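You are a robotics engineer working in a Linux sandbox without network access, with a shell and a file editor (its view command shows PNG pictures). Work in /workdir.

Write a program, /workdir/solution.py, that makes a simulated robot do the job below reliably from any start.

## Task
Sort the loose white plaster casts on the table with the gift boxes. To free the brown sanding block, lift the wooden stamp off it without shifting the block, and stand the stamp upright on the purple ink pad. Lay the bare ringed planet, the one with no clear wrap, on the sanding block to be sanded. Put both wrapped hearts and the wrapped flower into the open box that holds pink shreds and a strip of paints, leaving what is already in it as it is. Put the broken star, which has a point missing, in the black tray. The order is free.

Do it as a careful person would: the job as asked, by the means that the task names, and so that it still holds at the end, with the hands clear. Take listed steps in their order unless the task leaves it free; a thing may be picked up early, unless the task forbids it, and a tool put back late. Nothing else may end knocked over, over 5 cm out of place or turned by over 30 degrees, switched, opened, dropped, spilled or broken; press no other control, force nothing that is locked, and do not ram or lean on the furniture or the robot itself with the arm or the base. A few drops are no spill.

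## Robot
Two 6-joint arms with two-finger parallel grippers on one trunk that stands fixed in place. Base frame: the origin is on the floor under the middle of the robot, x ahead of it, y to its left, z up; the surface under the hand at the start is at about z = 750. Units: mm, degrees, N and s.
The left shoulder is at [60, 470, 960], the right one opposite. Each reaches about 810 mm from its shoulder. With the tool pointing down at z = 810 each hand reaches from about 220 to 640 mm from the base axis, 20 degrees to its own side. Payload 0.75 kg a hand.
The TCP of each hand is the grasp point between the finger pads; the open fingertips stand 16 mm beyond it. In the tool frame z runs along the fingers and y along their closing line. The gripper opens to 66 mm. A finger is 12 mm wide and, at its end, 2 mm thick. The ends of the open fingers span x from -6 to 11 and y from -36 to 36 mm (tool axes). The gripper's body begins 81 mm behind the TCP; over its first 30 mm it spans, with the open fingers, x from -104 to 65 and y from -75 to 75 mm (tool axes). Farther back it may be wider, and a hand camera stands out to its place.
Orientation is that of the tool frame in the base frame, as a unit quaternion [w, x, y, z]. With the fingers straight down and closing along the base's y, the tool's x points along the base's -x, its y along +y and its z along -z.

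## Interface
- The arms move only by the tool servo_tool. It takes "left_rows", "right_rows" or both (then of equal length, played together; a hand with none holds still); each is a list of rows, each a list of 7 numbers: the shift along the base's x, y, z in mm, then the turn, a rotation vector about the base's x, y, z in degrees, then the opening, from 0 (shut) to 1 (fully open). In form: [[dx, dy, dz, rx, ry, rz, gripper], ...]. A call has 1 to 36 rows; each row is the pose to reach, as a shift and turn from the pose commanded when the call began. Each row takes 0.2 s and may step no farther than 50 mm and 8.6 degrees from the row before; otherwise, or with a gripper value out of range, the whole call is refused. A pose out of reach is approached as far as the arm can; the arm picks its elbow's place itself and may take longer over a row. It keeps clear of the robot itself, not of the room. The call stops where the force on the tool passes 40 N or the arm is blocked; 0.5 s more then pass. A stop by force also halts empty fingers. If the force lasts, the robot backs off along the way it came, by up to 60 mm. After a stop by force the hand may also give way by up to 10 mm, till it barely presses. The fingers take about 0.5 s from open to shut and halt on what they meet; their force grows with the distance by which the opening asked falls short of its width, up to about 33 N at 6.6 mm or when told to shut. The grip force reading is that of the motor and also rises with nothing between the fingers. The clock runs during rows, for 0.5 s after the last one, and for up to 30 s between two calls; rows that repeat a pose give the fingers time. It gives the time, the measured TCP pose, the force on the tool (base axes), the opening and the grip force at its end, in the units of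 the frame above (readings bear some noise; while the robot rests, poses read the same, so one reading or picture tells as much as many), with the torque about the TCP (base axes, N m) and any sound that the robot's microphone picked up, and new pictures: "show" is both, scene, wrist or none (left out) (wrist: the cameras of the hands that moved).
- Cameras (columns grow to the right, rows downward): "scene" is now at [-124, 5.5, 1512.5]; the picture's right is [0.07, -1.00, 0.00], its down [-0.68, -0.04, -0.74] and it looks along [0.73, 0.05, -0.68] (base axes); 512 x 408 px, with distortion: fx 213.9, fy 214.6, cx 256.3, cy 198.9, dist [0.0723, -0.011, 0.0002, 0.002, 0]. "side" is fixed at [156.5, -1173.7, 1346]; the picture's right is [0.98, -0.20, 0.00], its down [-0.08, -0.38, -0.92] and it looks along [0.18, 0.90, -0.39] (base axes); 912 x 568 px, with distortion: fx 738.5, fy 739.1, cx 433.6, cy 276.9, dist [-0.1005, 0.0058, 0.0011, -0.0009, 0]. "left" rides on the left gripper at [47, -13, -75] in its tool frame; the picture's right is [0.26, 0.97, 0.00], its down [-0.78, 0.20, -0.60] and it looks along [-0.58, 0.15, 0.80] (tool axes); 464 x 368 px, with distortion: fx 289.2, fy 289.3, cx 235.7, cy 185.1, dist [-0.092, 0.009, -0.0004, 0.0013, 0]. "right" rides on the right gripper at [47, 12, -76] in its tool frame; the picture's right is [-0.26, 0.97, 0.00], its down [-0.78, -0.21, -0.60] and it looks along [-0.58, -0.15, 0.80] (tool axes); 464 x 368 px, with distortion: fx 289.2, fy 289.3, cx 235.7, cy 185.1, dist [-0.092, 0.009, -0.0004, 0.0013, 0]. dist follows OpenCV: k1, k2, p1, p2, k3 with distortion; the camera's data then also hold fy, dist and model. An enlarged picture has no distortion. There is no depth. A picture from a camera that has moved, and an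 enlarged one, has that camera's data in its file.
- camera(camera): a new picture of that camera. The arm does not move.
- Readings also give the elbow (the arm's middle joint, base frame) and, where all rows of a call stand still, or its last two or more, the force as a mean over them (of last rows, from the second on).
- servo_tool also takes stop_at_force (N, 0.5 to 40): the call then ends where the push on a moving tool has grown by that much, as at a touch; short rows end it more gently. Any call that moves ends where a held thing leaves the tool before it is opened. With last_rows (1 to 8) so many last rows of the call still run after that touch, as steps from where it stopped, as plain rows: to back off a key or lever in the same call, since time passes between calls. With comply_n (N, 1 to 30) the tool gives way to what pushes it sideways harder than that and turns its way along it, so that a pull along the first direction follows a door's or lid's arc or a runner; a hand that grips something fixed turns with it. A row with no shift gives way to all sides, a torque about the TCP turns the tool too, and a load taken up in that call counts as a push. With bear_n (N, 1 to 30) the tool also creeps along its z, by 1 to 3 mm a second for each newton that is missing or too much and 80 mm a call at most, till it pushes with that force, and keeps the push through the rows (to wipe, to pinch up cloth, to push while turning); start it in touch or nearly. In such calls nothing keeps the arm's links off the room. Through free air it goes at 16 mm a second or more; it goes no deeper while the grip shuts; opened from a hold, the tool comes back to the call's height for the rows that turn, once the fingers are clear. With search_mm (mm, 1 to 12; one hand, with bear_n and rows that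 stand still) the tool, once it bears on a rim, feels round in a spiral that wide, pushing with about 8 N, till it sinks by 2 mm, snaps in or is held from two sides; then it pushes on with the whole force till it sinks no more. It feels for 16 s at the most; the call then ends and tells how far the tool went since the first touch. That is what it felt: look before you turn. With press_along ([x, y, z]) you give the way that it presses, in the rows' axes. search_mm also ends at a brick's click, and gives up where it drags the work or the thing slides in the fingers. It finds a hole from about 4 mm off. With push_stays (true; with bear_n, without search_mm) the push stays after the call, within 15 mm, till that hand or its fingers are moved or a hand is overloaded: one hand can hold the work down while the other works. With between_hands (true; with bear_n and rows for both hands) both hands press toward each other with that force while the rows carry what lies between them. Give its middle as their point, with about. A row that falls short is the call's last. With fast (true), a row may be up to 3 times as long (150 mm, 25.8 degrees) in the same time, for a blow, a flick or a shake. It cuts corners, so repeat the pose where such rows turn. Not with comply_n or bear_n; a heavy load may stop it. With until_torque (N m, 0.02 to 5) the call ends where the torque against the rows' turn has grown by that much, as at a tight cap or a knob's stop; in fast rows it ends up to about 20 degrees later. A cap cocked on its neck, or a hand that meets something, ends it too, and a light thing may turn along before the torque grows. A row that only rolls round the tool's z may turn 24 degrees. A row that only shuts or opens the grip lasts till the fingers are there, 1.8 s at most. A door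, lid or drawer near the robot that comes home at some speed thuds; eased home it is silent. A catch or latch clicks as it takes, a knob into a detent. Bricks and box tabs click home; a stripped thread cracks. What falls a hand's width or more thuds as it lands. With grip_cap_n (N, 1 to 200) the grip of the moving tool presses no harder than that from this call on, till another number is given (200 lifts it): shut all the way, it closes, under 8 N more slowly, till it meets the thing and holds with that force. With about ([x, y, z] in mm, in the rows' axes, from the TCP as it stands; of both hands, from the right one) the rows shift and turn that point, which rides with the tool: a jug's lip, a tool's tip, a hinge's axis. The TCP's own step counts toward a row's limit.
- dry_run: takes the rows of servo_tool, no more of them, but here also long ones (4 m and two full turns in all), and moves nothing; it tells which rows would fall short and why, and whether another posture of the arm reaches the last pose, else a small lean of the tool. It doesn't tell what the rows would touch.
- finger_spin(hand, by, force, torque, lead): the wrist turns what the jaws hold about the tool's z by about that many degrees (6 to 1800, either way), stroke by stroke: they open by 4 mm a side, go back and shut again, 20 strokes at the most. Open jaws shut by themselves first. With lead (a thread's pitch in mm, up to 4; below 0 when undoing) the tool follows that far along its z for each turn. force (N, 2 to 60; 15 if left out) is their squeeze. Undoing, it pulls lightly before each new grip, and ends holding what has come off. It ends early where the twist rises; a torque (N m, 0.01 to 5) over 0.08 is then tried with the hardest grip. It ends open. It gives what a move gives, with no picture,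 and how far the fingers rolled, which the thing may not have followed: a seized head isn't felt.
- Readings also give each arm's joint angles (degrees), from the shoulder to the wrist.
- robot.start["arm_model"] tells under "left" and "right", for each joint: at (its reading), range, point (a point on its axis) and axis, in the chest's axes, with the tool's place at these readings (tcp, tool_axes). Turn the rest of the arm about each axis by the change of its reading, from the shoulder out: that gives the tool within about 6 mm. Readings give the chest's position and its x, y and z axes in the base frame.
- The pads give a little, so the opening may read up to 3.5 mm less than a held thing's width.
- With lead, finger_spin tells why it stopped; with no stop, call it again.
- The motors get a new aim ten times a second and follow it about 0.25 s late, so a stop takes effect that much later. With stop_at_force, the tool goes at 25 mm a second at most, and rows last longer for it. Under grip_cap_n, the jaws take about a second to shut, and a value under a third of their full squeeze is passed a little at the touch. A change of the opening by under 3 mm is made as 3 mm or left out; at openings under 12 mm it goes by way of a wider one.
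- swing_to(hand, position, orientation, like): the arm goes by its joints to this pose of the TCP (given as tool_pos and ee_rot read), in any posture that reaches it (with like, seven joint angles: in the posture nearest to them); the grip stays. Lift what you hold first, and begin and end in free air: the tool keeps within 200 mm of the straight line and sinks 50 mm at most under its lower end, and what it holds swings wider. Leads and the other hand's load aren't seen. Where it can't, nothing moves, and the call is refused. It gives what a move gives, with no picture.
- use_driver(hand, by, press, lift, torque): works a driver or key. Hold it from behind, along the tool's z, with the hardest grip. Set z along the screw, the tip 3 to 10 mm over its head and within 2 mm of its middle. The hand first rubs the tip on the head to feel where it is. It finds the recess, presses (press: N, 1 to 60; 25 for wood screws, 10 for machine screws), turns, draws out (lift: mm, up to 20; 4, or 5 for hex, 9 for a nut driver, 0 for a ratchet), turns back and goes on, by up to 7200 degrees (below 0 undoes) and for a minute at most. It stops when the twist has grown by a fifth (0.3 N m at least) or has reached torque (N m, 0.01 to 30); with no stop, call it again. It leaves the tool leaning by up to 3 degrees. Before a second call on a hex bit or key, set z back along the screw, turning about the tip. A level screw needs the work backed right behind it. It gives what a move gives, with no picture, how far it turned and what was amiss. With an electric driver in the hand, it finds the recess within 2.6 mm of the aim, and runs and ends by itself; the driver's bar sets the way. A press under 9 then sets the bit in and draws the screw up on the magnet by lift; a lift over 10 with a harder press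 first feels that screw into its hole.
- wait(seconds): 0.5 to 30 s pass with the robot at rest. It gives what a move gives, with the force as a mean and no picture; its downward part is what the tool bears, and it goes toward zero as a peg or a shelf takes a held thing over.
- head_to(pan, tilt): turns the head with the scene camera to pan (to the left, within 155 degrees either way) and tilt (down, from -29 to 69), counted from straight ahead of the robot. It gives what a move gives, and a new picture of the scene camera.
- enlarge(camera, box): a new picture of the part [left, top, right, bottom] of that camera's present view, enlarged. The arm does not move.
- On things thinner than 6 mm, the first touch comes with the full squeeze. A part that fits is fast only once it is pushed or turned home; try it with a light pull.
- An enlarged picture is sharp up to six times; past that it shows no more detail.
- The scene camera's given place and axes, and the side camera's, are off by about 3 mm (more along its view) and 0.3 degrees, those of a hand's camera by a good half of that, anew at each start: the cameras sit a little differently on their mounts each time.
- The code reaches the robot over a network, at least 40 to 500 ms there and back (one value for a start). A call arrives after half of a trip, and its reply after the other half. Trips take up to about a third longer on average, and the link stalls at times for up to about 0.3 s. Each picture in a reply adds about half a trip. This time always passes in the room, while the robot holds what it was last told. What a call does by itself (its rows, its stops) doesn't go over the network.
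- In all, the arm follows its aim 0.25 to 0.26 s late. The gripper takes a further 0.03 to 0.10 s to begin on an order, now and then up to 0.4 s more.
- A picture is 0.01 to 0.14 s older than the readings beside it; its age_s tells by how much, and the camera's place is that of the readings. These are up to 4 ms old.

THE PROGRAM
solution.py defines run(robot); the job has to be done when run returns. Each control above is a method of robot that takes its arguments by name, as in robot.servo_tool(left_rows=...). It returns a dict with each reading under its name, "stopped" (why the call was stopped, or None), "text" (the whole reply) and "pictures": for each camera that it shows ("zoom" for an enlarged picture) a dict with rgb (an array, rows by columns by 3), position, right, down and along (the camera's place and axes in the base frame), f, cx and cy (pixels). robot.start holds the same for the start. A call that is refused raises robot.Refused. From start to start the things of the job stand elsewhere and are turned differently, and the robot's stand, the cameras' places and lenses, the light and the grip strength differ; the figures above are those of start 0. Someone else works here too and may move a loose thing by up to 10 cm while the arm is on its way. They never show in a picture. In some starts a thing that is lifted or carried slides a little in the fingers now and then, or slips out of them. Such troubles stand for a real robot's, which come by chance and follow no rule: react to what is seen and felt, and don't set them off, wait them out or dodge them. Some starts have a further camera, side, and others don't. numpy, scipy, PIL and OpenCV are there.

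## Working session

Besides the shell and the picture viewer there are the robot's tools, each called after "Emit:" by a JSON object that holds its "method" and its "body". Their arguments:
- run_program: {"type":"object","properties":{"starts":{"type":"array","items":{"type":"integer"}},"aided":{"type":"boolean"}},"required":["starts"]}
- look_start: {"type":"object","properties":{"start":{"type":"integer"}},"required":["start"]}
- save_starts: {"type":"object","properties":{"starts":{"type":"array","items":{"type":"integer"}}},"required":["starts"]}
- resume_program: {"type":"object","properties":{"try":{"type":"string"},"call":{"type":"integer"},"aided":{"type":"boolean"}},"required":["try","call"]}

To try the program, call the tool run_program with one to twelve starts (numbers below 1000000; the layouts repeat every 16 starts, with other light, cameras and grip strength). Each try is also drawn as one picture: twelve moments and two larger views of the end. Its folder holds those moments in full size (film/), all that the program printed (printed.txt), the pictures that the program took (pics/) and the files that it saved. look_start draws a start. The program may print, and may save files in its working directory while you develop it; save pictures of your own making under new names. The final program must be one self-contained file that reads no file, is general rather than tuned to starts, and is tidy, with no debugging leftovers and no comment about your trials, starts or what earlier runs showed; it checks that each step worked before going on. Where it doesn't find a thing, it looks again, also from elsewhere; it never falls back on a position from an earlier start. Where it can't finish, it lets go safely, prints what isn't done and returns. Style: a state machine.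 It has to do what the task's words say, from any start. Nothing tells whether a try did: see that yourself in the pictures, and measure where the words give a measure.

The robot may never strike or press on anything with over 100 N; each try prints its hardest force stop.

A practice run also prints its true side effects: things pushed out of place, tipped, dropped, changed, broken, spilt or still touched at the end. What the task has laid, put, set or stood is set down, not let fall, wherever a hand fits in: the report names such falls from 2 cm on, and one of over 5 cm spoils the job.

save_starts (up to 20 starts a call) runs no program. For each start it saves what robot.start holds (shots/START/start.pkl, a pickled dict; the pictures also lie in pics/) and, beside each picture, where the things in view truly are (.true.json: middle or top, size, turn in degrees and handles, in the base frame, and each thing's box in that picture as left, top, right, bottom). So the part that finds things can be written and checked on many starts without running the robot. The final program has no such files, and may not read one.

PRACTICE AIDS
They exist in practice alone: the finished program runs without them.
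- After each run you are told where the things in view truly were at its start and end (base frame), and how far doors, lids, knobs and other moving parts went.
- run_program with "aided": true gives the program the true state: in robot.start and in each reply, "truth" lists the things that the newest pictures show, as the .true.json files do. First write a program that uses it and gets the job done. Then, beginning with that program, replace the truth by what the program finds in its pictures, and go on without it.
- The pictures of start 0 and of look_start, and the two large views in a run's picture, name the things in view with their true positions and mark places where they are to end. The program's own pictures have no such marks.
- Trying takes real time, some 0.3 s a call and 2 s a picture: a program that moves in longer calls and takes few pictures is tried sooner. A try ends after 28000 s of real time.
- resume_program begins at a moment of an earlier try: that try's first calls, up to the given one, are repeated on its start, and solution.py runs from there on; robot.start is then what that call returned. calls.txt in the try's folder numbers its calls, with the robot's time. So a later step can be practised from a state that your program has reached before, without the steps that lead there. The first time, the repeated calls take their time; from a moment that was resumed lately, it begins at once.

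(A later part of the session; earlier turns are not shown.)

Emit:
{"method": "run_program", "body": {"starts": [120,121,122,123,124,125]}}

```text
start 120: the program ran to its end; ended at 382 s after 223 calls; force stops 0; side effects: none; picture: runs/023_start120/film.png
truly, at the start (base frame, mm): stamp middle [464.0, -220.0, 820.0], turned -90.0 degrees; ink pad middle [460.0, -126.0, 757.0], turned 0.0 degrees; wrapped plaster heart middle [434.0, 344.0, 760.0], turned 175.0 degrees; sample box top [432.0, 129.0, 753.0], turned -88.0 degrees; wrapped plaster flower middle [465.0, 439.0, 760.0], turned -36.0 degrees; wrapped plaster heart middle [463.0, -40.0, 793.0], turned -90.0 degrees; plaster planet middle [465.0, -300.0, 761.0], turned 0.0 degrees; sanding block middle [465.0, -220.0, 766.0], turned -90.0 degrees; broken plaster star middle [461.0, -501.0, 759.0], turned 117.0 degrees; black tray top [580.0, -370.0, 754.0], turned -89.0 degrees; sample box tuck flap middle [526.0, 132.0, 928.0], turned to 59.0 degrees (shut 0.0, open 90.0); sample box lid middle [506.0, 131.0, 855.0], turned to 115.0 degrees (shut 0.0, open 150.0); paper shred middle [399.0, 167.0, 781.0], its own corners [[379.0, 234.0, 799.0], [422.0, 102.0, 775.0], [425.0, 105.0, 774.0], [384.0, 234.0, 799.0]], 100% lying open; plaster rocket middle [421.0, 128.0, 781.0], turned -89.0 degrees; yellow paint pot lid middle [458.0, 145.0, 797.0], turned to -0.0 degrees (shut 0.0, open 160.0); green paint pot lid middle [459.0, 116.0, 797.0], turned to -0.0 degrees (shut 0.0, open 160.0)
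truly, at the end (base frame, mm): stamp middle [459.0, -123.0, 803.0], turned -8.0 degrees; ink pad middle [461.0, -126.0, 757.0], turned 1.0 degrees; wrapped plaster heart middle [423.0, 119.0, 803.0], turned 114.0 degrees; sample box top [433.0, 127.0, 753.0], turned -88.0 degrees; wrapped plaster flower middle [419.0, 187.0, 799.0], turned -44.0 degrees; wrapped plaster heart middle [416.0, 61.0, 798.0], turned -92.0 degrees; plaster planet middle [463.0, -219.0, 790.0], turned -85.0 degrees; sanding block middle [465.0, -220.0, 766.0], turned -90.0 degrees; broken plaster star middle [585.0, -365.0, 764.0], turned 145.0 degrees; black tray top [580.0, -370.0, 754.0], turned -89.0 degrees; gift box lid middle [623.0, 535.0, 965.0], turned to -0.0 degrees (shut 0.0, open 150.0); gift box middle [623.0, 551.0, 948.0], turned -1.0 degrees; gift box lid middle [642.0, 452.0, 965.0], turned to -0.0 degrees (shut 0.0, open 150.0); gift box middle [642.0, 436.0, 948.0], turned 180.0 degrees; card offcut middle [500.0, -500.0, 751.0], turned -90.0 degrees; gift box lid middle [642.0, 548.0, 909.0], turned to -0.0 degrees (shut 0.0, open 150.0)
truly, parts that move: sample box tuck flap turns from 0 (shut) to 90 (open) degrees: 59 at the start, 59 to 59 on the way, 59 at the end; sample box lid turns from 0 (shut) to 150 (open) degrees: 115 at the start, 115 to 115.4 on the way, 115.4 at the end; yellow paint pot lid turns from 0 (shut) to 160 (open) degrees: -0 at the start, -0 to -0 on the way, -0 at the end; green paint pot lid turns from 0 (shut) to 160 (open) degrees: -0 at the start, -0 to -0 on the way, -0 at the end; gift box lid turns from 0 (shut) to 150 (open) degrees: -0 at the start, -0 to -0 on the way, -0 at the end; gift box lid turns from 0 (shut) to 150 (open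) degrees: -0 at the start, -0 to -0 on the way, -0 at the end; gift box lid turns from 0 (shut) to 150 (open) degrees: -0 at the start, -0 to -0 on the way, -0 at the end; gift box lid turns from 0 (shut) to 150 (open) degrees: -0 at the start, -0 to -0 on the way, -0 at the end
Done.

start 121: the program ran to its end; ended at 468 s after 278 calls; force stops 0; side effects: none; picture: runs/023_start121/film.png
truly, at the start (base frame, mm): stamp middle [464.0, -270.0, 820.0], turned -90.0 degrees; ink pad middle [460.0, -176.0, 757.0], turned 0.0 degrees; wrapped plaster heart middle [458.0, 250.0, 760.0], turned -179.0 degrees; sample box top [432.0, 79.0, 753.0], turned -88.0 degrees; wrapped plaster flower middle [454.0, 357.0, 760.0], turned -149.0 degrees; wrapped plaster heart middle [463.0, -90.0, 793.0], turned -90.0 degrees; plaster planet middle [465.0, -350.0, 761.0], turned 0.0 degrees; sanding block middle [465.0, -270.0, 766.0], turned -90.0 degrees; broken plaster star middle [432.0, -514.0, 759.0], turned 10.0 degrees; black tray top [584.0, -430.0, 754.0], turned 101.0 degrees; gift box lid middle [646.0, -234.0, 909.0], turned to -0.0 degrees (shut 0.0, open 150.0); gift box middle [647.0, -218.0, 892.0], turned -2.0 degrees; sample box tuck flap middle [526.0, 82.0, 928.0], turned to 59.0 degrees (shut 0.0, open 90.0); gift box lid middle [652.0, -192.0, 853.0], turned to -0.0 degrees (shut 0.0, open 150.0); brush tray middle [584.0, -430.0, 762.0], turned 100.0 degrees; gift box middle [653.0, -207.0, 836.0], turned -178.0 degrees
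truly, at the end (base frame, mm): stamp middle [466.0, -177.0, 803.0], turned -175.0 degrees; ink pad middle [461.0, -175.0, 757.0], turned 0.0 degrees; wrapped plaster heart middle [421.0, 73.0, 803.0], turned 127.0 degrees; sample box top [434.0, 79.0, 753.0], turned -89.0 degrees; wrapped plaster flower middle [419.0, 135.0, 799.0], turned -161.0 degrees; wrapped plaster heart middle [403.0, 10.0, 796.0], turned -148.0 degrees; plaster planet middle [462.0, -267.0, 790.0], turned 53.0 degrees; sanding block middle [463.0, -270.0, 766.0], turned -90.0 degrees; broken plaster star middle [582.0, -434.0, 764.0], turned 5.0 degrees; black tray top [584.0, -430.0, 754.0], turned 101.0 degrees; gift box lid middle [623.0, 485.0, 965.0], turned to -0.0 degrees (shut 0.0, open 150.0); gift box middle [623.0, 501.0, 948.0], turned -1.0 degrees; gift box lid middle [642.0, 402.0, 965.0], turned to -0.0 degrees (shut 0.0, open 150.0); gift box lid middle [642.0, 498.0, 909.0], turned to -0.0 degrees (shut 0.0, open 150.0); card offcut middle [500.0, -550.0, 751.0], turned -90.0 degrees; gift box middle [642.0, 386.0, 948.0], turned 180.0 degrees
truly, parts that move: gift box lid turns from 0 (shut) to 150 (open) degrees: -0 at the start, -0 to -0 on the way, -0 at the end; sample box tuck flap turns from 0 (shut) to 90 (open) degrees: 59 at the start, 59 to 59 on the way, 59 at the end; gift box lid turns from 0 (shut) to 150 (open) degrees: -0 at the start, -0 to -0 on the way, -0 at the end; gift box lid turns from 0 (shut) to 150 (open) degrees: -0 at the start, -0 to -0 on the way, -0 at the end; gift box lid turns from 0 (shut) to 150 (open) degrees: -0 at the start, -0 to -0 on the way, -0 at the end; gift box lid turns from 0 (shut) to 150 (open) degrees: -0 at the start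, -0 to -0 on the way, -0 at the end; gift box lid turns from 0 (shut) to 150 (open) degrees: -0 at the start, -0 to -0 on the way, -0 at the end; blue paint pot lid turns from 0 (shut) to 160 (open) degrees: -0 at the start, -0 to -0 on the way, -0 at the end
Trouble in 'carry': the right arm was stopped: stopped in row 7 (right hand): the held thing left the tool; the commanded pose is now the measured one
Done.

start 122: the program ran to its end; ended at 549 s after 264 calls; force stops 0; side effects: none; picture: runs/023_start122/film.png
truly, at the start (base frame, mm): stamp middle [414.0, -170.0, 820.0], turned -90.0 degrees; ink pad middle [410.0, -76.0, 757.0], turned 0.0 degrees; wrapped plaster heart middle [406.0, 460.0, 760.0], turned -73.0 degrees; sample box top [382.0, 179.0, 753.0], turned -88.0 degrees; wrapped plaster flower middle [405.0, 548.0, 760.0], turned -66.0 degrees; wrapped plaster heart middle [413.0, 10.0, 793.0], turned -90.0 degrees; plaster planet middle [415.0, -250.0, 761.0], turned 0.0 degrees; sanding block middle [415.0, -170.0, 766.0], turned -90.0 degrees; broken plaster star middle [401.0, -484.0, 759.0], turned -1.0 degrees; black tray top [562.0, -342.0, 754.0], turned 70.0 degrees; sample box tuck flap middle [476.0, 182.0, 928.0], turned to 59.0 degrees (shut 0.0, open 90.0); sample box lid middle [456.0, 181.0, 855.0], turned to 115.0 degrees (shut 0.0, open 150.0); yellow paint pot lid middle [408.0, 195.0, 797.0], turned to -0.0 degrees (shut 0.0, open 160.0); brown paint pot lid middle [407.0, 223.0, 797.0], turned to -0.0 degrees (shut 0.0, open 160.0); green paint pot lid middle [409.0, 166.0, 797.0], turned to -0.0 degrees (shut 0.0, open 160.0); blue paint pot lid middle [406.0, 252.0, 796.0], turned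 to -0.0 degrees (shut 0.0, open 160.0)
truly, at the end (base frame, mm): stamp middle [415.0, -81.0, 803.0], turned -178.0 degrees; ink pad middle [412.0, -75.0, 757.0], turned 0.0 degrees; wrapped plaster heart middle [366.0, 176.0, 804.0], turned -106.0 degrees; wrapped plaster flower middle [347.0, 239.0, 792.0], turned -93.0 degrees; wrapped plaster heart middle [371.0, 114.0, 799.0], turned -87.0 degrees; plaster planet middle [413.0, -171.0, 790.0], turned -89.0 degrees; sanding block middle [415.0, -170.0, 766.0], turned -90.0 degrees; broken plaster star middle [557.0, -348.0, 764.0], turned -5.0 degrees; black tray top [562.0, -342.0, 754.0], turned 70.0 degrees; gift box lid middle [573.0, 585.0, 965.0], turned to -0.0 degrees (shut 0.0, open 150.0); gift box lid middle [592.0, 502.0, 965.0], turned to -0.0 degrees (shut 0.0, open 150.0); gift box middle [573.0, 601.0, 948.0], turned 0.0 degrees; gift box middle [592.0, 486.0, 948.0], turned 180.0 degrees; gift box lid middle [600.0, 479.0, 909.0], turned to -0.0 degrees (shut 0.0, open 150.0); gift box lid middle [593.0, 598.0, 909.0], turned to -0.0 degrees (shut 0.0, open 150.0); gift box middle [599.0, 495.0, 892.0], turned 2.0 degrees
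truly, parts that move: sample box tuck flap turns from 0 (shut) to 90 (open) degrees: 59 at the start, 59 to 59 on the way, 59 at the end; sample box lid turns from 0 (shut) to 150 (open) degrees: 115 at the start, 115 to 115.4 on the way, 115.4 at the end; yellow paint pot lid turns from 0 (shut) to 160 (open) degrees: -0 at the start, -0 to -0 on the way, -0 at the end; brown paint pot lid turns from 0 (shut) to 160 (open) degrees: -0 at the start, -0 to -0 on the way, -0 at the end; green paint pot lid turns from 0 (shut) to 160 (open) degrees: -0 at the start, -0 to -0 on the way, -0 at the end; blue paint pot lid turns from 0 (shut) to 160 (open) degrees: -0 at the start, -0 to -0 on the way, -0 at the end; gift box lid turns from 0 (shut) to 150 (open) degrees: -0 at the start, -0 to -0 on the way, -0 at the end; gift box lid turns from 0 (shut) to 150 (open) degrees: -0 at the start, -0 to -0 on the way, -0 at the end
Trouble in 'grip': the fingers missed the broken star
Trouble in 'carry': the left arm was stopped: stopped in row 6 (left hand): the held thing left the tool; the commanded pose is now the measured one
Done.

start 123: the program ran to its end; ended at 424 s after 221 calls; force stops 0; side effects: none; picture: runs/023_start123/film.png
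truly, at the start (base frame, mm): stamp middle [364.0, -220.0, 820.0], turned -90.0 degrees; ink pad middle [360.0, -126.0, 757.0], turned 0.0 degrees; wrapped plaster heart middle [327.0, 310.0, 760.0], turned -57.0 degrees; sample box top [332.0, 129.0, 753.0], turned -88.0 degrees; wrapped plaster flower middle [336.0, 414.0, 760.0], turned -20.0 degrees; wrapped plaster heart middle [363.0, -40.0, 793.0], turned -90.0 degrees; plaster planet middle [365.0, -300.0, 761.0], turned 0.0 degrees; sanding block middle [365.0, -220.0, 766.0], turned -90.0 degrees; broken plaster star middle [440.0, -495.0, 759.0], turned 94.0 degrees; black tray top [480.0, -370.0, 754.0], turned -89.0 degrees; sample box tuck flap middle [426.0, 132.0, 928.0], turned to 59.0 degrees (shut 0.0, open 90.0); sample box lid middle [406.0, 131.0, 855.0], turned to 115.0 degrees (shut 0.0, open 150.0); green paint pot lid middle [359.0, 116.0, 797.0], turned to -0.0 degrees (shut 0.0, open 160.0); orange paint pot lid middle [360.0, 88.0, 797.0], turned to -0.0 degrees (shut 0.0, open 160.0); yellow paint pot lid middle [358.0, 145.0, 797.0], turned to -0.0 degrees (shut 0.0, open 160.0); pink paint pot lid middle [360.0, 59.0, 797.0], turned to -0.0 degrees (shut 0.0, open 160.0)
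truly, at the end (base frame, mm): stamp middle [369.0, -132.0, 803.0], turned -174.0 degrees; ink pad middle [361.0, -125.0, 757.0], turned 0.0 degrees; wrapped plaster heart middle [320.0, 113.0, 798.0], turned 48.0 degrees; wrapped plaster flower middle [315.0, 194.0, 799.0], turned -44.0 degrees; wrapped plaster heart middle [321.0, 71.0, 800.0], turned -155.0 degrees; plaster planet middle [359.0, -217.0, 790.0], turned -74.0 degrees; sanding block middle [364.0, -219.0, 766.0], turned -90.0 degrees; broken plaster star middle [483.0, -364.0, 764.0], turned 142.0 degrees; black tray top [480.0, -370.0, 754.0], turned -89.0 degrees; gift box lid middle [523.0, 535.0, 965.0], turned to -0.0 degrees (shut 0.0, open 150.0); gift box middle [523.0, 551.0, 948.0], turned -1.0 degrees; gift box lid middle [542.0, 452.0, 965.0], turned to -0.0 degrees (shut 0.0, open 150.0); gift box middle [542.0, 436.0, 948.0], turned 180.0 degrees; gift box lid middle [542.0, 548.0, 909.0], turned to -0.0 degrees (shut 0.0, open 150.0); gift box middle [542.0, 564.0, 892.0], turned 1.0 degrees; gift box lid middle [550.0, 429.0, 909.0], turned to -0.0 degrees (shut 0.0, open 150.0)
truly, parts that move: sample box tuck flap turns from 0 (shut) to 90 (open) degrees: 59 at the start, 59 to 59 on the way, 59 at the end; sample box lid turns from 0 (shut) to 150 (open) degrees: 115 at the start, 115 to 115 on the way, 115 at the end; green paint pot lid turns from 0 (shut) to 160 (open) degrees: -0 at the start, -0 to -0 on the way, -0 at the end; orange paint pot lid turns from 0 (shut) to 160 (open) degrees: -0 at the start, -0 to -0 on the way, -0 at the end; yellow paint pot lid turns from 0 (shut) to 160 (open) degrees: -0 at the start, -0 to -0 on the way, -0 at the end; pink paint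 pot lid turns from 0 (shut) to 160 (open) degrees: -0 at the start, -0 to -0 on the way, -0 at the end; gift box lid turns from 0 (shut) to 150 (open) degrees: -0 at the start, -0 to -0 on the way, -0 at the end; gift box lid turns from 0 (shut) to 150 (open) degrees: -0 at the start, -0 to -0 on the way, -0 at the end
Done.

start 124: the program ran to its end; ended at 120 s after 57 calls; force stops 0; side effects: none; picture: runs/023_start124/film.png
truly, at the start (base frame, mm): stamp middle [314.0, -220.0, 820.0], turned -90.0 degrees; ink pad middle [310.0, -126.0, 757.0], turned 0.0 degrees; wrapped plaster heart middle [296.0, 295.0, 760.0], turned -9.0 degrees; sample box top [282.0, 129.0, 753.0], turned -88.0 degrees; wrapped plaster flower middle [281.0, 387.0, 760.0], turned 3.0 degrees; wrapped plaster heart middle [313.0, -40.0, 793.0], turned -90.0 degrees; plaster planet middle [315.0, -300.0, 761.0], turned 0.0 degrees; sanding block middle [315.0, -220.0, 766.0], turned -90.0 degrees; broken plaster star middle [286.0, -429.0, 759.0], turned 160.0 degrees; black tray top [430.0, -370.0, 754.0], turned -89.0 degrees; sample box tuck flap middle [376.0, 132.0, 928.0], turned to 59.0 degrees (shut 0.0, open 90.0); gift box lid middle [503.0, 94.0, 965.0], turned to -0.0 degrees (shut 0.0, open 150.0); sample box lid middle [356.0, 131.0, 855.0], turned to 115.0 degrees (shut 0.0, open 150.0); gift box middle [503.0, 78.0, 948.0], turned -180.0 degrees; gift box lid middle [512.0, 181.0, 965.0], turned to -0.0 degrees (shut 0.0, open 150.0); gift box lid middle [506.0, 71.0, 909.0], turned to -0.0 degrees (shut 0.0, open 150.0)
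truly, at the end (base frame, mm): stamp middle [314.0, -220.0, 820.0], turned -90.0 degrees; ink pad middle [310.0, -126.0, 757.0], turned 0.0 degrees; wrapped plaster heart middle [296.0, 295.0, 760.0], turned -9.0 degrees; sample box top [283.0, 130.0, 753.0], turned -88.0 degrees; wrapped plaster flower middle [281.0, 387.0, 760.0], turned 3.0 degrees; wrapped plaster heart middle [271.0, 71.0, 800.0], turned -162.0 degrees; plaster planet middle [315.0, -300.0, 761.0], turned 0.0 degrees; sanding block middle [315.0, -220.0, 766.0], turned -90.0 degrees; broken plaster star middle [286.0, -429.0, 759.0], turned 160.0 degrees; black tray top [430.0, -370.0, 754.0], turned -89.0 degrees; wrapped plaster star middle [278.0, 71.0, 779.0], turned -52.0 degrees; pink paint pot lid middle [312.0, 61.0, 797.0], turned to -0.0 degrees (shut 0.0, open 160.0); orange paint pot lid middle [310.0, 89.0, 796.0], turned to -0.0 degrees (shut 0.0, open 160.0); green paint pot lid middle [309.0, 118.0, 796.0], turned to -0.0 degrees (shut 0.0, open 160.0); plaster rocket middle [272.0, 128.0, 781.0], turned -89.0 degrees; paper shred middle [327.0, 96.0, 785.0], its own corners [[328.0, 119.0, 787.0], [330.0, 73.0, 788.0], [327.0, 73.0, 784.0], [324.0, 119.0, 783.0]], 100% lying open
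truly, parts that move: sample box tuck flap turns from 0 (shut) to 90 (open) degrees: 59 at the start, 59 to 59 on the way, 59 at the end; gift box lid turns from 0 (shut) to 150 (open) degrees: -0 at the start, -0 to -0 on the way, -0 at the end; sample box lid turns from 0 (shut) to 150 (open) degrees: 115 at the start, 115 to 115 on the way, 115 at the end; gift box lid turns from 0 (shut) to 150 (open) degrees: -0 at the start, -0 to -0 on the way, -0 at the end; gift box lid turns from 0 (shut) to 150 (open) degrees: -0 at the start, -0 to -0 on the way, -0 at the end; gift box lid turns from 0 (shut) to 150 (open) degrees: -0 at the start, -0 to -0 on the way, -0 at the end; gift box lid turns from 0 (shut) to 150 (open) degrees: -0 at the start, -0 to -0 on the way, -0 at the end; gift box lid turns from 0 (shut) to 150 (open) degrees: -0 at the start, -0 to -0 on the way, -0 at the end
Trouble in 'clear': no free way for the right arm
Trouble in 'clear': no free way for the right arm
Trouble in 'clear': no free way for the right arm
Trouble in 'clear': no free way for the right arm
Trouble in 'clear': no free way for the right arm
Trouble in 'clear': no free way for the right arm
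Trouble in 'clear': no free way for the right arm
Trouble in 'clear': no free way for the right arm
Trouble in 'clear': no free way for the right arm
Trouble in 'clear': no free way for the right arm
Trouble in 'clear': no free way for the right arm
Trouble in 'clear': no free way for the right arm
Trouble in 'clear': no free way for the right arm
Trouble in 'clear': no free way for the right arm
Trouble in 'clear': no free way for the right arm
Trouble in 'clear': no free way for the right arm
Trouble in 'clear': no free way for the right arm
Trouble in 'clear': no free way for the right arm
Not done: the heart isn't at the open box; the stamp isn't at the ink pad; the broken star isn't at the black tray; the planet isn't at the sanding block; the flower isn't at the open box; the heart isn't at the open box.

start 125: the program ran to its end; ended at 520 s after 279 calls; force stops 0; side effects: none; picture: runs/023_start125/film.png
truly, at the start (base frame, mm): stamp middle [414.0, -170.0, 820.0], turned -90.0 degrees; ink pad middle [410.0, -76.0, 757.0], turned 0.0 degrees; wrapped plaster heart middle [413.0, 340.0, 760.0], turned -90.0 degrees; sample box top [382.0, 179.0, 753.0], turned -88.0 degrees; wrapped plaster flower middle [377.0, 413.0, 760.0], turned -172.0 degrees; wrapped plaster heart middle [413.0, 10.0, 793.0], turned -90.0 degrees; plaster planet middle [415.0, -250.0, 761.0], turned 0.0 degrees; sanding block middle [415.0, -170.0, 766.0], turned -90.0 degrees; broken plaster star middle [408.0, -429.0, 759.0], turned 74.0 degrees; black tray top [530.0, -320.0, 754.0], turned -89.0 degrees; sample box tuck flap middle [476.0, 182.0, 928.0], turned to 59.0 degrees (shut 0.0, open 90.0); sample box lid middle [456.0, 181.0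, 855.0], turned to 115.0 degrees (shut 0.0, open 150.0); orange paint pot lid middle [410.0, 138.0, 797.0], turned to -0.0 degrees (shut 0.0, open 160.0); green paint pot lid middle [409.0, 166.0, 797.0], turned to -0.0 degrees (shut 0.0, open 160.0); pink paint pot lid middle [410.0, 109.0, 797.0], turned to -0.0 degrees (shut 0.0, open 160.0); yellow paint pot lid middle [408.0, 195.0, 797.0], turned to -0.0 degrees (shut 0.0, open 160.0)
truly, at the end (base frame, mm): stamp middle [407.0, -72.0, 803.0], turned -4.0 degrees; ink pad middle [411.0, -76.0, 757.0], turned 0.0 degrees; wrapped plaster heart middle [369.0, 166.0, 802.0], turned -113.0 degrees; wrapped plaster flower middle [365.0, 241.0, 799.0], turned 126.0 degrees; wrapped plaster heart middle [367.0, 116.0, 799.0], turned -95.0 degrees; plaster planet middle [409.0, -170.0, 790.0], turned -100.0 degrees; sanding block middle [415.0, -169.0, 766.0], turned -91.0 degrees; broken plaster star middle [527.0, -324.0, 764.0], turned 33.0 degrees; black tray top [530.0, -320.0, 754.0], turned -89.0 degrees; gift box lid middle [573.0, 585.0, 965.0], turned to -0.0 degrees (shut 0.0, open 150.0); gift box lid middle [592.0, 502.0, 965.0], turned to -0.0 degrees (shut 0.0, open 150.0); gift box middle [573.0, 601.0, 948.0], turned 0.0 degrees; gift box middle [592.0, 486.0, 948.0], turned 180.0 degrees; gift box lid middle [600.0, 479.0, 909.0], turned to -0.0 degrees (shut 0.0, open 150.0); gift box lid middle [593.0, 598.0, 909.0], turned to -0.0 degrees (shut 0.0, open 150.0); gift box middle [599.0, 495.0, 892.0], turned 2.0 degrees
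truly, parts that move: sample box tuck flap turns from 0 (shut) to 90 (open) degrees: 59 at the start, 59 to 59 on the way, 59 at the end; sample box lid turns from 0 (shut) to 150 (open) degrees: 115 at the start, 115 to 115 on the way, 115 at the end; orange paint pot lid turns from 0 (shut) to 160 (open) degrees: -0 at the start, -0 to -0 on the way, -0 at the end; green paint pot lid turns from 0 (shut) to 160 (open) degrees: -0 at the start, -0 to -0 on the way, -0 at the end; pink paint pot lid turns from 0 (shut) to 160 (open) degrees: -0 at the start, -0 to -0 on the way, -0 at the end; yellow paint pot lid turns from 0 (shut) to 160 (open) degrees: -0 at the start, -0 to -0 on the way, -0 at the end; gift box lid turns from 0 (shut) to 150 (open) degrees: -0 at the start, -0 to -0 on the way, -0 at the end; gift box lid turns from 0 (shut) to 150 (open) degrees: -0 at the start, -0 to -0 on the way, -0 at the end
Trouble in 'aim': the stamp isn't where it was
Trouble in 'carry': the left arm was stopped: stopped in row 3 (left hand): the held thing left the tool; the commanded pose is now the measured one
Done.
```

```bash
cd /workdir; python3 dbg.py 023_start124 | grep -v " cal " | head -40; cat t41.py; cat dbg.py; cat t15.py | head -40; cat t45.py
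```

```text
== 023_start124
scene: box 276 126 750 y2 s0.89; block 309 -220 750 y-90 s0.87; pad 305 -127 750 y0 s0.85; sponge 309 -42 750 y-90 s0.79; tray 424 -368 750 y90 s0.95; stamp 307 -218 781 y89 s0.56; flower 276 381 750 y3 s0.81; star 280 -430 750 y161 s0.80; heart 291 293 750 y-9 s0.72; planet 311 -300 750 y-2 s0.70; heart 311 -42 782 y-92 s0.68 
[choose call 36 t 74]
MOVE heart: right y-138 l-20 q5=28 room10 turn-70 up32 bk47 tip0 slot -63.0 cost37 to [262.8 65.4 790. ]
 look heart shift [ 0.5 -0.5] turn 2 score 0.78 pics 6 call 40
 down miss [-0.2 -0.2 0.7 -0. 0. 0.1] gap 66.1 f 5
 shut miss [ 0.5 0.6 0.9 0.2 -0. -0.2] gap 54.3 f 5
 carried miss [-2.1 -1. -1. -0.3 0.1 -0.1] gap 54.3 f -0
 look open box shift [4.3 2.1] turn 0 score 1.00 pics 6 call 45
 feel 18.5/5 16.8/6 16.3/6 15.3/7 14.0/8 13.2/8 10.4/8 10.2/11 touch
 set miss [-0.1 1.6 0.2 0.7 -0.3 -0.1] gap 54.3 f 11
 eased miss [ 0.4 2. 1.6 0.8 -0.5 -0.1] gap 54.3 f -7
TROUBLE no free way for the right arm call 57
[recover call 57 t 120]
TROUBLE no free way for the right arm call 57
[recover call 57 t 120]
TROUBLE no free way for the right arm call 57
[recover call 57 t 120]
TROUBLE no free way for the right arm call 57
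[recover call 57 t 120]
TROUBLE no free way for the right arm call 57
[recover call 57 t 120]
TROUBLE no free way for the right arm call 57
[recover call 57 t 120]
TROUBLE no free way for the right arm call 57
[recover call 57 t 120]
TROUBLE no free way for the right arm call 57
[recover call 57 t 120]
TROUBLE no free way for the right arm call 57
[recover call 57 t 120]
TROUBLE no free way for the right arm call 57
[recover call 57 t 120]
TROUBLE no free way for the right arm call 57
[recover call 57 t 120]
TROUBLE no free way for the right arm call 57
[recover call 57 t 120]
TROUBLE no free way for the right arm call 57
[recover call 57 t 120]
TROUBLE no free way for the right arm call 57
[recover call 57 t 120]
from dev import *
import numpy as np
np.set_printoptions(precision=1,suppress=True,linewidth=200)
run,a,b=sys.argv[1],int(sys.argv[2]),int(sys.argv[3])
for c,n,o,r in log(run):
    if a<=c<=b:
        s=[k[:-5] for k in o if k.endswith('_rows')]
        if not s: print(c,n,{k:v for k,v in o.items()}); continue
        s=s[0]; rows=np.array(o[s+'_rows'])
        print(c,s,len(rows),'t%.1f'%r['time_s'],'last',rows[-1],'->',r[s+'_tool_pos'],'F',r[s+'_force'],'gap',r[s+'_finger_gap'],'q',r[s+'_joint angles'],r.get('stopped') or '')
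import sys,re
# compact debug view: scene lines show only what changed
for run in sys.argv[1:]:
    print('==',run); last={}
    for l in open(f'/workdir/runs/{run}/debug.txt'):
        l=l.rstrip()
        if l.startswith('scene:'):
            cur={}
            for t in l[7:].split('; '):
                w=t.split(); n=w[0]
                if n=='heart': n+='S' if float(w[3])>770 else 'T'
                if n in cur: n+='2'
                cur[n]=(t,[float(v) for v in w[1:4]],float(w[5][1:]))
            ch=[cur[n][0] for n in cur if n not in last or max(abs(a-b) for a,b in zip(cur[n][1],last[n][1]))>2.5]
            gone=[n for n in last if n not in cur]
            print('scene:','; '.join(ch),'GONE '+','.join(gone) if gone else ''); last=cur
        elif l.startswith('[carry'): continue
        else:
            l=re.sub(r"(left|right) joints allow[^|]*\| ",'',l); l=re.sub(r' +',' ',l)
            print(l[:210])
from t5 import *
load('h','z',g=globals())
def scene_from(run,k=-1):
    v=view_of(globals(),sorted(glob.glob(f'runs/{run}/survey*.pkl'))[k]); v=replace(v,rgb=balanced(v.rgb)); return read_scene(Chart.of(v,*WORK_AREA,TABLE_Z+10),None,WANTED,[])
if __name__=='__main__':
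    arms=[mkarm('left'),mkarm('right')]
    sc=scene_from('009_start0'); th=sc.one(PLANET)
    print(th.pose.at,th.pose.yaw,sc.one(BLOCK).pose.at)
    for f in PLANET.forks: print([ (round(m.room),round(m.cost)) for m in grasps(arms,th,[f],sc)[:4]])
    print(desc(plan_push(arms,th,sc)))
    sc=scene_from('009_start1'); th=sc.one(HEART); print(th.pose.at,th.pose.yaw)
    G=grasps(arms,th,HEART.grips,sc); print([(m.arm.side,round(m.room),round(m.cost)) for m in G[:20]])
    for m in G[:12]: print(desc(with_goal(m,goals_at(sc.one(BOX),th,[0.0]),sc)))
# offline: whole job planned on truth scenes; shows box carries with their room and overhang
from t15 import *
rng=np.random.default_rng(int(os.environ.get('SEED',0)))
def noisy(t):
    if t.kind in (BOX,): return t
    return replace(t,pose=t.pose.nudged(np.r_[rng.normal(0,1.2,2),0,0,0,rng.normal(0,2.5)]))
def info(m,sc):
    if not m.way: return ''
    P=[p for a,b in zip(m.way,m.way[1:]) for p in [a,*a.line_to(b,4,3)]]; H=[p@m.hold for p in P]
    S=sc.solids(without=m.thing)+ROBOT+[TABLE]; pts=loaded_points(m,m.grip.width); b=sc.one(BOX).pose
    rel=np.array([p.at-b.at for p in P]); out=np.abs(rel[:,1])>95
    return ' tip%d hand%.0f low%.0f xout%.0f xin%.0f q5min%.0f'%(round(np.degrees(np.arccos(min(1,m.way[2].axes[2,2])))),clearances(H,hand_points(m.grip.width),S).min(),clearances(H,pts[pts[:,2]>-25],S).min(),rel[out,0].min() if out.any() else 99,rel[:,0].min(),m.arm.joints_for(H)[:,4].min())
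def mkjob(sc):
    r=R(); r.start={}
    for side,y in (('left',520),('right',-520)): r.start.update({side+'_ee_rot':[0,0,1,0],side+'_tool_pos':[290,y,1080],side+'_finger_gap':66,side+'_force':[0,0,0]})
    job=Job(r); job.scene=sc; job.searches=9; return job
debug_move=lambda j:None
def whole(job,only=None):
    o=[]
    while job.choose()==job.approach:
        m=job.move; o.append('%s%s%s %s'%('' if m.target else 'PRE ',m.thing.kind.name[-5:],'S' if m.thing.pose.at[2]>770 else '',re.sub(r' q4=\S+','',desc(m)))+info(m,job.scene))
        if m.goal.slot is not None: job.boxed[m.goal.slot]=m.thing.kind; job.scene.things.remove(m.thing)
        else: job.scene=job.scene.replaced(m.thing,replace(m.thing,pose=m.goal.pose))
    return o
if __name__=='__main__':
  for s in map(int,sys.argv[1:]):
    sc=scene_of(s); sc.things=[noisy(t) for t in sc.things]
    job=mkjob(sc); t0=time.time(); o=whole(job)
    print(s,'box',sc.one(BOX).pose.at[:2],'%.0fs'%(time.time()-t0),'LEFT',[t.kind.name for t,_ in job.errands()],'\n   '+'\n   '.join(x for x in o if os.environ.get('ALL') or 'heart' in x or 'lower' in x or float(x.split('cost')[1].split()[0])>28),flush=True)
```

View /workdir/runs/023_start124/film.png

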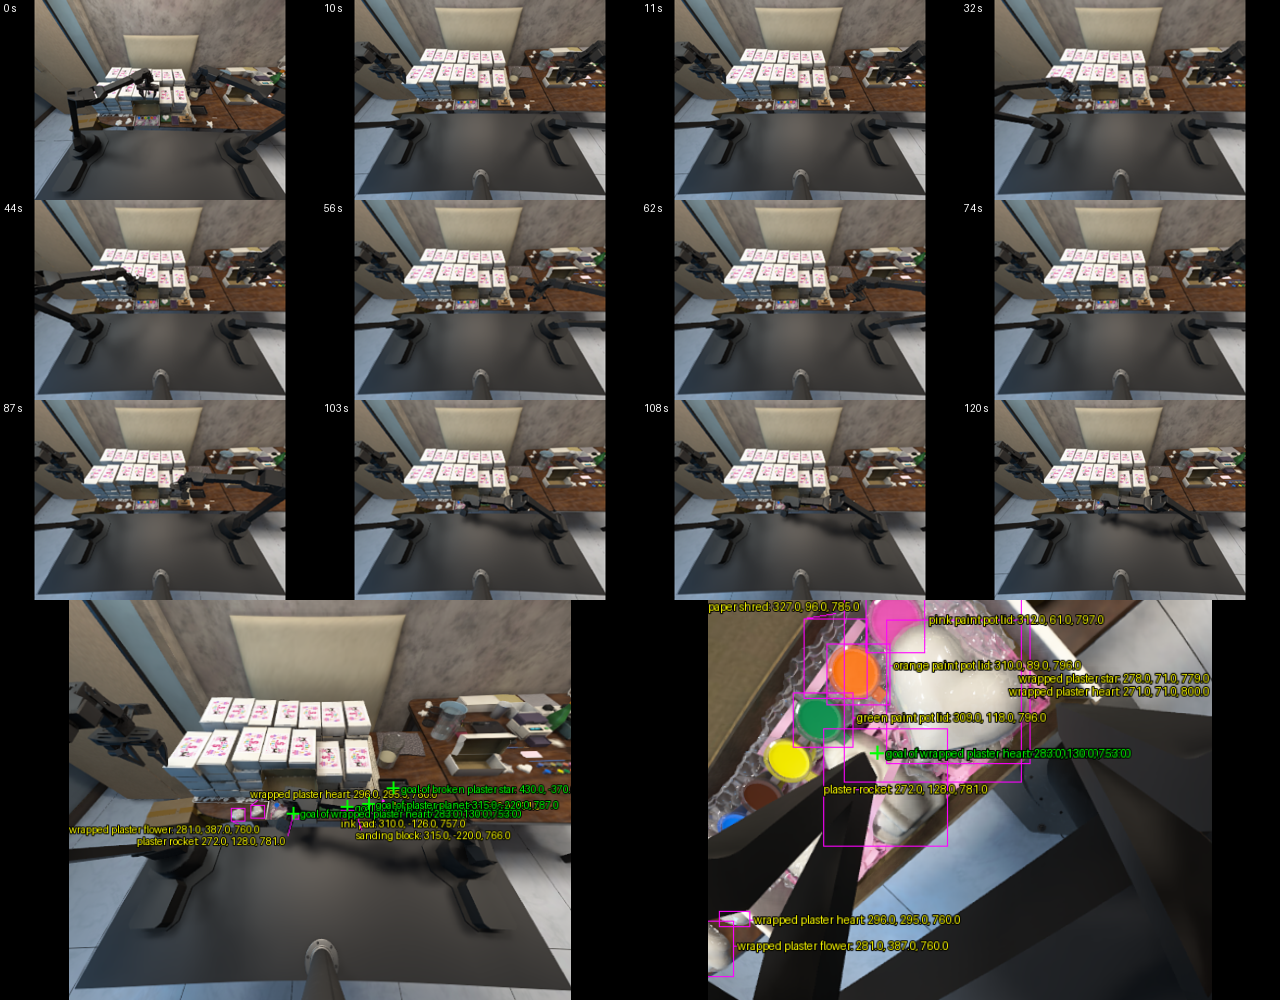

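```bash
cd /workdir; python3 t41.py 023_start124 36 57; grep " cal right" runs/023_start124/debug.txt | tail -1; cat t5.py | head -40; cat dev.py
```

```text
36 right 24 t74.1 last [   4.5 -496.6  154.1  -15.   -11.4   89.6    1. ] -> [291.3, -528.9, 1082.6] F [12.8, -1.6, 6.0] gap 66.1 q [-13.4, -22.8, 0.0, 108.5, -1.1, 94.1, -17.2] 
37 right 2 t78.8 last [0. 0. 0. 0. 0. 0. 1.] -> [289.9, -528.9, 1082.0] F [10.6, -1.3, 3.4] gap 66.1 q [-13.5, -23.0, 0.0, 108.7, -1.1, 94.1, -17.3] 
38 right 36 t86.8 last [  39.6  404.7 -138.7   28.1    9.2 -167.5    1. ] -> [325.0, -127.9, 942.9] F [-7.6, -12.1, -0.8] gap 66.1 q [56.5, 8.1, 0.0, 104.7, -11.8, 51.9, -130.9] 
39 right 9 t89.3 last [-23.7  68.2 -79.4  -3.8  -5.6  31.1   1. ] -> [301.2, -60.9, 863.2] F [-7.5, -13.0, 2.7] gap 66.1 q [62.5, 20.6, 0.0, 103.9, -12.2, 36.7, -155.3] 
40 camera {'camera': 'right'}
41 right 6 t91.8 last [  9.1   6.6 -36.7   0.7  -0.2   1.8   1. ] -> [309.3, -53.5, 826.2] F [-7.9, -12.6, 3.3] gap 66.1 q [61.6, 26.0, 0.0, 103.6, -12.1, 30.6, -157.3] 
42 right 7 t94.0 last [  4.7   4.7 -27.7   0.1   0.1  -0.4   1. ] -> [313.2, -49.0, 799.2] F [-6.9, -11.9, 4.8] gap 66.1 q [61.4, 30.2, 0.0, 102.7, -13.1, 27.5, -156.0] 
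43 right 2 t95.3 last [0. 0. 0. 0. 0. 0. 0.] -> [313.9, -48.2, 799.4] F [-5.6, -9.4, 5.2] gap 54.3 q [61.4, 30.2, 0.0, 102.6, -13.2, 27.4, -155.7] 
44 right 34 t102.9 last [-62.7 111.9  40.9   1.4   2.8 -71.7   0. ] -> [253.8, 63.6, 836.4] F [-6.6, -31.9, -0.5] gap 54.3 q [76.9, 56.7, 0.0, 43.2, -19.9, 85.1, -76.0] 
45 camera {'camera': 'right'}
46 right 10 t106.1 last [  8.   -0.2 -28.5  -0.2  -0.3  -0.4   0. ] -> [260.3, 66.8, 813.9] F [0.9, 6.0, 5.3] gap 54.3 q [76.3, 59.0, 0.0, 42.8, -20.0, 82.4, -75.9] 
47 right 2 t107.2 last [ 0.  0. -2.  0.  0.  0.  0.] -> [260.5, 67.0, 812.2] F [1.2, 6.4, 5.6] gap 54.3 q [76.3, 59.2, 0.0, 43.0, -20.0, 82.2, -75.6] 
48 right 2 t108.4 last [ 0.  0. -2.  0.  0.  0.  0.] -> [260.5, 66.9, 811.7] F [-0.7, -0.3, 6.3] gap 54.3 q [76.3, 59.2, 0.0, 43.0, -20.1, 82.1, -75.5] 
49 right 2 t109.5 last [ 0.  0. -2.  0.  0.  0.  0.] -> [260.7, 67.2, 810.7] F [-1.1, 0.2, 6.8] gap 54.3 q [76.3, 59.3, 0.0, 43.0, -20.1, 81.9, -75.3] 
50 right 2 t110.7 last [ 0.  0. -2.  0.  0.  0.  0.] -> [260.6, 67.5, 809.4] F [0.9, 8.5, 7.9] gap 54.3 q [76.4, 59.3, 0.0, 43.3, -20.2, 81.5, -75.2] 
51 right 2 t111.8 last [ 0.  0. -2.  0.  0.  0.  0.] -> [260.7, 67.9, 808.7] F [-0.3, 3.6, 8.3] gap 54.3 q [76.4, 59.3, 0.0, 43.3, -20.2, 81.3, -75.1] 
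52 right 2 t113.0 last [ 0.  0. -2.  0.  0.  0.  0.] -> [259.7, 67.8, 805.8] F [-3.2, -5.3, 8.5] gap 54.3 q [76.4, 59.6, 0.0, 43.3, -20.2, 81.2, -75.1] 
53 right 2 t114.1 last [ 0.  0. -2.  0.  0.  0.  0.] -> [260.1, 68.3, 805.6] F [-1.7, -0.9, 11.2] gap 54.3 q [76.4, 59.6, 0.0, 43.3, -20.3, 81.0, -75.1] 
54 camera {'camera': 'right'}
55 right 2 t115.6 last [ 1.3  9.  39.   3.4 -0.9  0.1  0. ] -> [260.6, 68.7, 807.1] F [3.0, 13.9, -7.2] gap 54.3 q [76.4, 59.5, 0.0, 43.3, -20.4, 81.1, -75.1] 
56 right 2 t117.2 last [0.  0.  0.  0.  0.  0.  0.9] -> [260.5, 69.0, 808.2] F [3.6, 17.9, -6.4] gap 61.3 q [76.4, 59.4, 0.0, 43.3, -20.4, 81.0, -75.1] 
57 right 9 t119.8 last [-15.2   4.   48.4   0.3   0.1   0.2   0.9] -> [248.6, 73.8, 855.4] F [0.8, -2.2, -8.4] gap 61.3 q [77.7, 57.4, 0.0, 38.0, -20.0, 88.3, -76.6] 
  cal right -160 5 (75, np.int64(55)) [ 0.3 -1.   0.9  0.8  0.4  4.   4.1  0.5 -1.4]
from dev import *
load('a','b','c','d','e','f','g',g=globals())
np.set_printoptions(precision=1,suppress=True,linewidth=200)
class R: pass
def mkarm(side):
    r=R(); r.start={side+'_ee_rot':[0,0,1,0],side+'_tool_pos':[290,520 if side=='left' else -520,1080],side+'_finger_gap':66,side+'_force':[0,0,0]}; return Arm(r,side)
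K={'wrapped plaster heart':(HEART,(1,3.5)),'wrapped plaster flower':(FLOWER,(0,0)),'broken plaster star':(STAR,(2.5,4)),'plaster planet':(PLANET,(0,0)),'stamp':(STAMP,(0,0)),'sanding block':(BLOCK,(0,0)),'ink pad':(PAD,(0,0)),'black tray':(TRAY,(0,0)),'sample box':(BOX,(0,0))}
def scene_of(s):
    th=[]
    for n,c,y in truth(s):
        if n in K:
            k,o=K[n]; z=(781 if k is STAMP else 782) if c[2]>780 else 750
            th.append(Thing(k,Pose.level(c[0],c[1],z,y+90*(k is BOX))@Pose.level(*o,0,0)))
    b=[t for t in th if t.kind is BOX][0]; th.append(Thing(SPONGE,Pose.level(*(b.pose.at+[33,-169,0]),90)))
    return Scene(stacks_behind(b.pose),th,{})
def desc(m):
    if m is None: return 'NONE'
    g=m.grasp; z=g.axes[:,2]; yaw=np.degrees(np.arctan2(-g.axes[0,1],g.axes[1,1])); q=m.arm.joints_for([g])[0]
    lean=np.degrees(np.arcsin(z@[np.cos(np.radians(yaw)),np.sin(np.radians(yaw)),0])); cant=np.degrees(np.arcsin(g.axes[2,1]))
    w='PUSH' if not m.way else 'up%d bk%d,%d'%(m.way[0].at[2]-max(m.goal.pose.at[2],m.thing.pose.at[2]),m.way[0].at[0]-m.way[1].at[0],m.way[3].at[0]-m.way[2].at[0])
    qq=m.arm.joints_for([m.goal.pose@m.hold])[0]; w+=' q4=%d>%d,%d g%s'%(q[3],qq[3],qq[4],m.goal.slot)
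    return '%s y%d l%d q5=%d room%.0f t%d %s cost%.0f'%(m.arm.side[0],round(yaw),round(lean),q[4],m.room,round(wrap(m.goal.pose.yaw-m.thing.pose.yaw)),w,m.cost)
if __name__=='__main__':
  for s in map(int,sys.argv[1:]):
    sc=scene_of(s); arms=[mkarm('left'),mkarm('right')]; free=list(BOX_SLOTS); o=[]; t0=time.time()
    H=sorted(sc.all(HEART),key=lambda t:t.pose.at[1])
    for th,tk in [(sc.one(STAR),TRAY),(H[0],BOX),(sc.one(STAMP),PAD),(sc.one(PLANET),BLOCK),(sc.one(FLOWER),BOX),(H[1],BOX)]:
      for k in range(3):
        t1=time.time(); m=plan_errand(arms,th,sc.one(tk),sc,free); r=''
        if m:
            try:
                m.arm.opening=m.grip.opening; r=len(route(m.arm,m.grasp@hover(),sc))
            except Trouble as e: r='NOROUTE'
            new=Thing(th.kind,m.goal.pose); sc=sc.replaced(th,new); th=new
            if m.goal.slot is not None: free.remove(m.goal.slot)
        if tk is BOX or not m or r=='NOROUTE' or os.environ.get('ALL'): o.append('%s: %s%s r%s %.0fs'%(th.kind.name[-5:],'' if not m or m.target else 'PRE ',desc(m),r,time.time()-t1))
        if not m or m.target: break
    print(s,'%.0fs'%(time.time()-t0),' | '.join(o),flush=True)
import glob,pickle,sys,os,json,time
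def load(*parts,g=None):
    g={} if g is None else g
    for f in sorted(glob.glob('/workdir/src/*.py')):
        if not parts or os.path.basename(f)[0] in parts: exec(compile(open(f).read(),f,'exec'),g)
    return g
def surveys(g):
    import numpy as np
    out={}
    for f in ['runs/003_start0','runs/004_start13']+sorted(glob.glob('runs/005_start*')):
        if not os.path.exists(f+'/log.pkl'): continue
        D=pickle.load(open(f+'/log.pkl','rb')); s=int(f.split('start')[1])
        out[s]=g['stitch']([g['View'].of(z) for z in D['Z']],*g['WORK_AREA'])
    return out
def truth(s):
    T={}
    for f in glob.glob(f'/workdir/shots/{s%16}/pics/*.true.json'):
        for t in json.load(open(f))['things']: T[(t['name'],tuple(t.get('centre',t.get('top'))))]=t
    return [(k[0],k[1],t.get('yaw')) for k,t in sorted(T.items())]
def show(rgb): 
    import numpy as np
    return np.clip(np.nan_to_num(rgb),0,255).astype(np.uint8)[...,::-1]
def view_of(g,f):
    import numpy as np
    rgb,at,axes,focal,centre=pickle.load(open(f,'rb'))
    return g['View'](rgb.astype(np.float32),g['Pose'](at,axes),focal,centre,np.zeros(5))
def log(run):
    out=[]
    with open(f'/workdir/runs/{run}/log.pkl','rb') as f:
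        while True:
            try: out.append(pickle.load(f))
            except EOFError: return out
```

```bash
cd /workdir; python3 dbg.py 023_start121 023_start122 023_start125 | grep -v " cal " | grep -v "^ feel" | grep -B7 -A4 TROUBLE
```

```text
scene: stamp 467 -178 764 y4 s0.60 
[choose call 92 t 149]
MOVE broken star: right y-169 l0 q5=39 room60 turn0 up32 bk0 tip0 slot None cost5 to [ 591.9 -433.1 754. ]
 look broken star shift [ 2.5 -2. ] turn -1 score 0.74 pics 7 call 95
 down miss [ 0.8 0.4 1.5 -0. -0.2 -0.1] gap 62.4 f 12
 shut miss [-0.5 1.1 2.2 0.1 -0.2 0.1] gap 41.3 f -3
 !! call 103 time_s: 173.8 | stopped in row 7 (right hand): the held thing left the tool; the commanded pose is now the measured one stopped in row 7 (right hand): the held thing left the tool; the commanded po
TROUBLE the right arm was stopped: stopped in row 7 (right hand): the held thing left the tool; the commanded pose is now the measured one call 103
[recover call 103 t 174]
scene: star 436 -510 750 y6 s0.84 
[choose call 111 t 185]
MOVE broken star: right y6 l0 q5=40 room60 turn0 up32 bk0 tip0 slot None cost5 to [ 591.9 -434.1 754. ]
--
 eased miss [ 2.2 0.9 -0.1 0.6 -0.5 -0.4] gap 24.7 f 8
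scene: stamp 409 -76 764 y1 s0.71 
[choose call 91 t 188]
MOVE broken star: right y0 l0 q5=33 room60 turn0 up32 bk0 tip0 slot None cost5 to [ 562.5 -339.9 754. ]
 look broken star shift [ 2. -1.] turn -1 score 0.89 pics 7 call 94
 down miss [ 0.6 0.2 0.5 0.1 -0.1 -0.3] gap 62.6 f 17
 shut miss [ 0.4 0.4 0.9 -0.1 0.1 -0.5] gap 0.0 f -7
TROUBLE the fingers missed the broken star call 101
[recover call 101 t 212]
scene: star 390 -546 750 y-4 s0.80 
[choose call 109 t 220]
MOVE broken star: right y-4 l0 q5=33 room60 turn0 up32 bk0 tip0 slot None cost5 to [ 562.5 -339.9 754. ]
--
 gains {63.0: 0.34, 0.0: -0.01}
[choose call 216 t 430]
MOVE heart: left y59 l24 q5=30 room10 turn-30 up24 bk39 tip0 slot 0.0 cost29 to [361.3 182.9 790. ]
 look heart shift [ 1. -0.5] turn -1 score 0.65 pics 7 call 219
 down miss [ 0.5 0.1 0.9 -0. -0.3 0. ] gap 65.8 f 12
 shut miss [ 1.5 0.2 1.7 -0.1 -0.3 -0. ] gap 54.4 f -4
 !! call 226 time_s: 463.8 | stopped in row 6 (left hand): the held thing left the tool; the commanded pose is now the measured one stopped in row 6 (left hand): the held thing left the tool; the commanded pose
TROUBLE the left arm was stopped: stopped in row 6 (left hand): the held thing left the tool; the commanded pose is now the measured one call 226
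[recover call 226 t 464]
scene: heart 402 473 750 y-97 s0.74 
[choose call 234 t 472]
MOVE heart: left y-143 l-12 q5=22 room13 turn-10 up32 bk40 tip9 slot 0.0 cost32 to [361.3 182.9 790. ]
--
 set miss [ 1.2 4.7 -0.2 1. -0.8 0.4] gap 55.2 f 11
 eased miss [ 2.5 5.1 4.7 0.9 -0.8 0.5] gap 55.2 f -5
scene:  GONE heartS
 gains {-63.0: 0.63, 63.0: 0.0, 0.0: 0.01}
[choose call 67 t 120]
MOVE stamp: right y59 l4 q5=50 room9 turn-90 up16 bk0 tip0 slot None cost6 to [412.1 -73. 764.5]
 look stamp shift [ 1. -3.5] turn -16 score 0.48 pics 7 call 70
TROUBLE the stamp isn't where it was call 70
[recover call 70 t 130]
scene:  
[choose call 76 t 135]
MOVE stamp: right y-45 l8 q5=55 room9 turn90 up16 bk0 tip0 slot None cost6 to [412.1 -73. 764.5]
--
 gains {63.0: 0.6, 0.0: 0.0}
[choose call 203 t 359]
MOVE PRE heart: left y135 l-36 q5=24 room19 turn0 up16 bk0 tip0 slot None cost27 to [398. 432. 750.]
 look heart shift [3. 1.] turn 0 score 0.65 pics 5 call 206
 down miss [ 1.8 -0.2 1.6 -0.3 -0.9 -0.6] gap 65.0 f 16
 shut miss [ 3.9 -1.2 5.2 -0.2 -1.5 -1.1] gap 47.9 f -2
 !! call 215 time_s: 394.5 | stopped in row 3 (left hand): the held thing left the tool; the commanded pose is now the measured one stopped in row 3 (left hand): the held thing left the tool; the commanded pose
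TROUBLE the left arm was stopped: stopped in row 3 (left hand): the held thing left the tool; the commanded pose is now the measured one call 215
[recover call 215 t 394]
scene: heart 420 361 750 y-73 s0.64 
[choose call 223 t 406]
MOVE PRE heart: left y-27 l40 q5=27 room27 turn0 up16 bk0 tip0 slot None cost26 to [398. 406. 750.]
```

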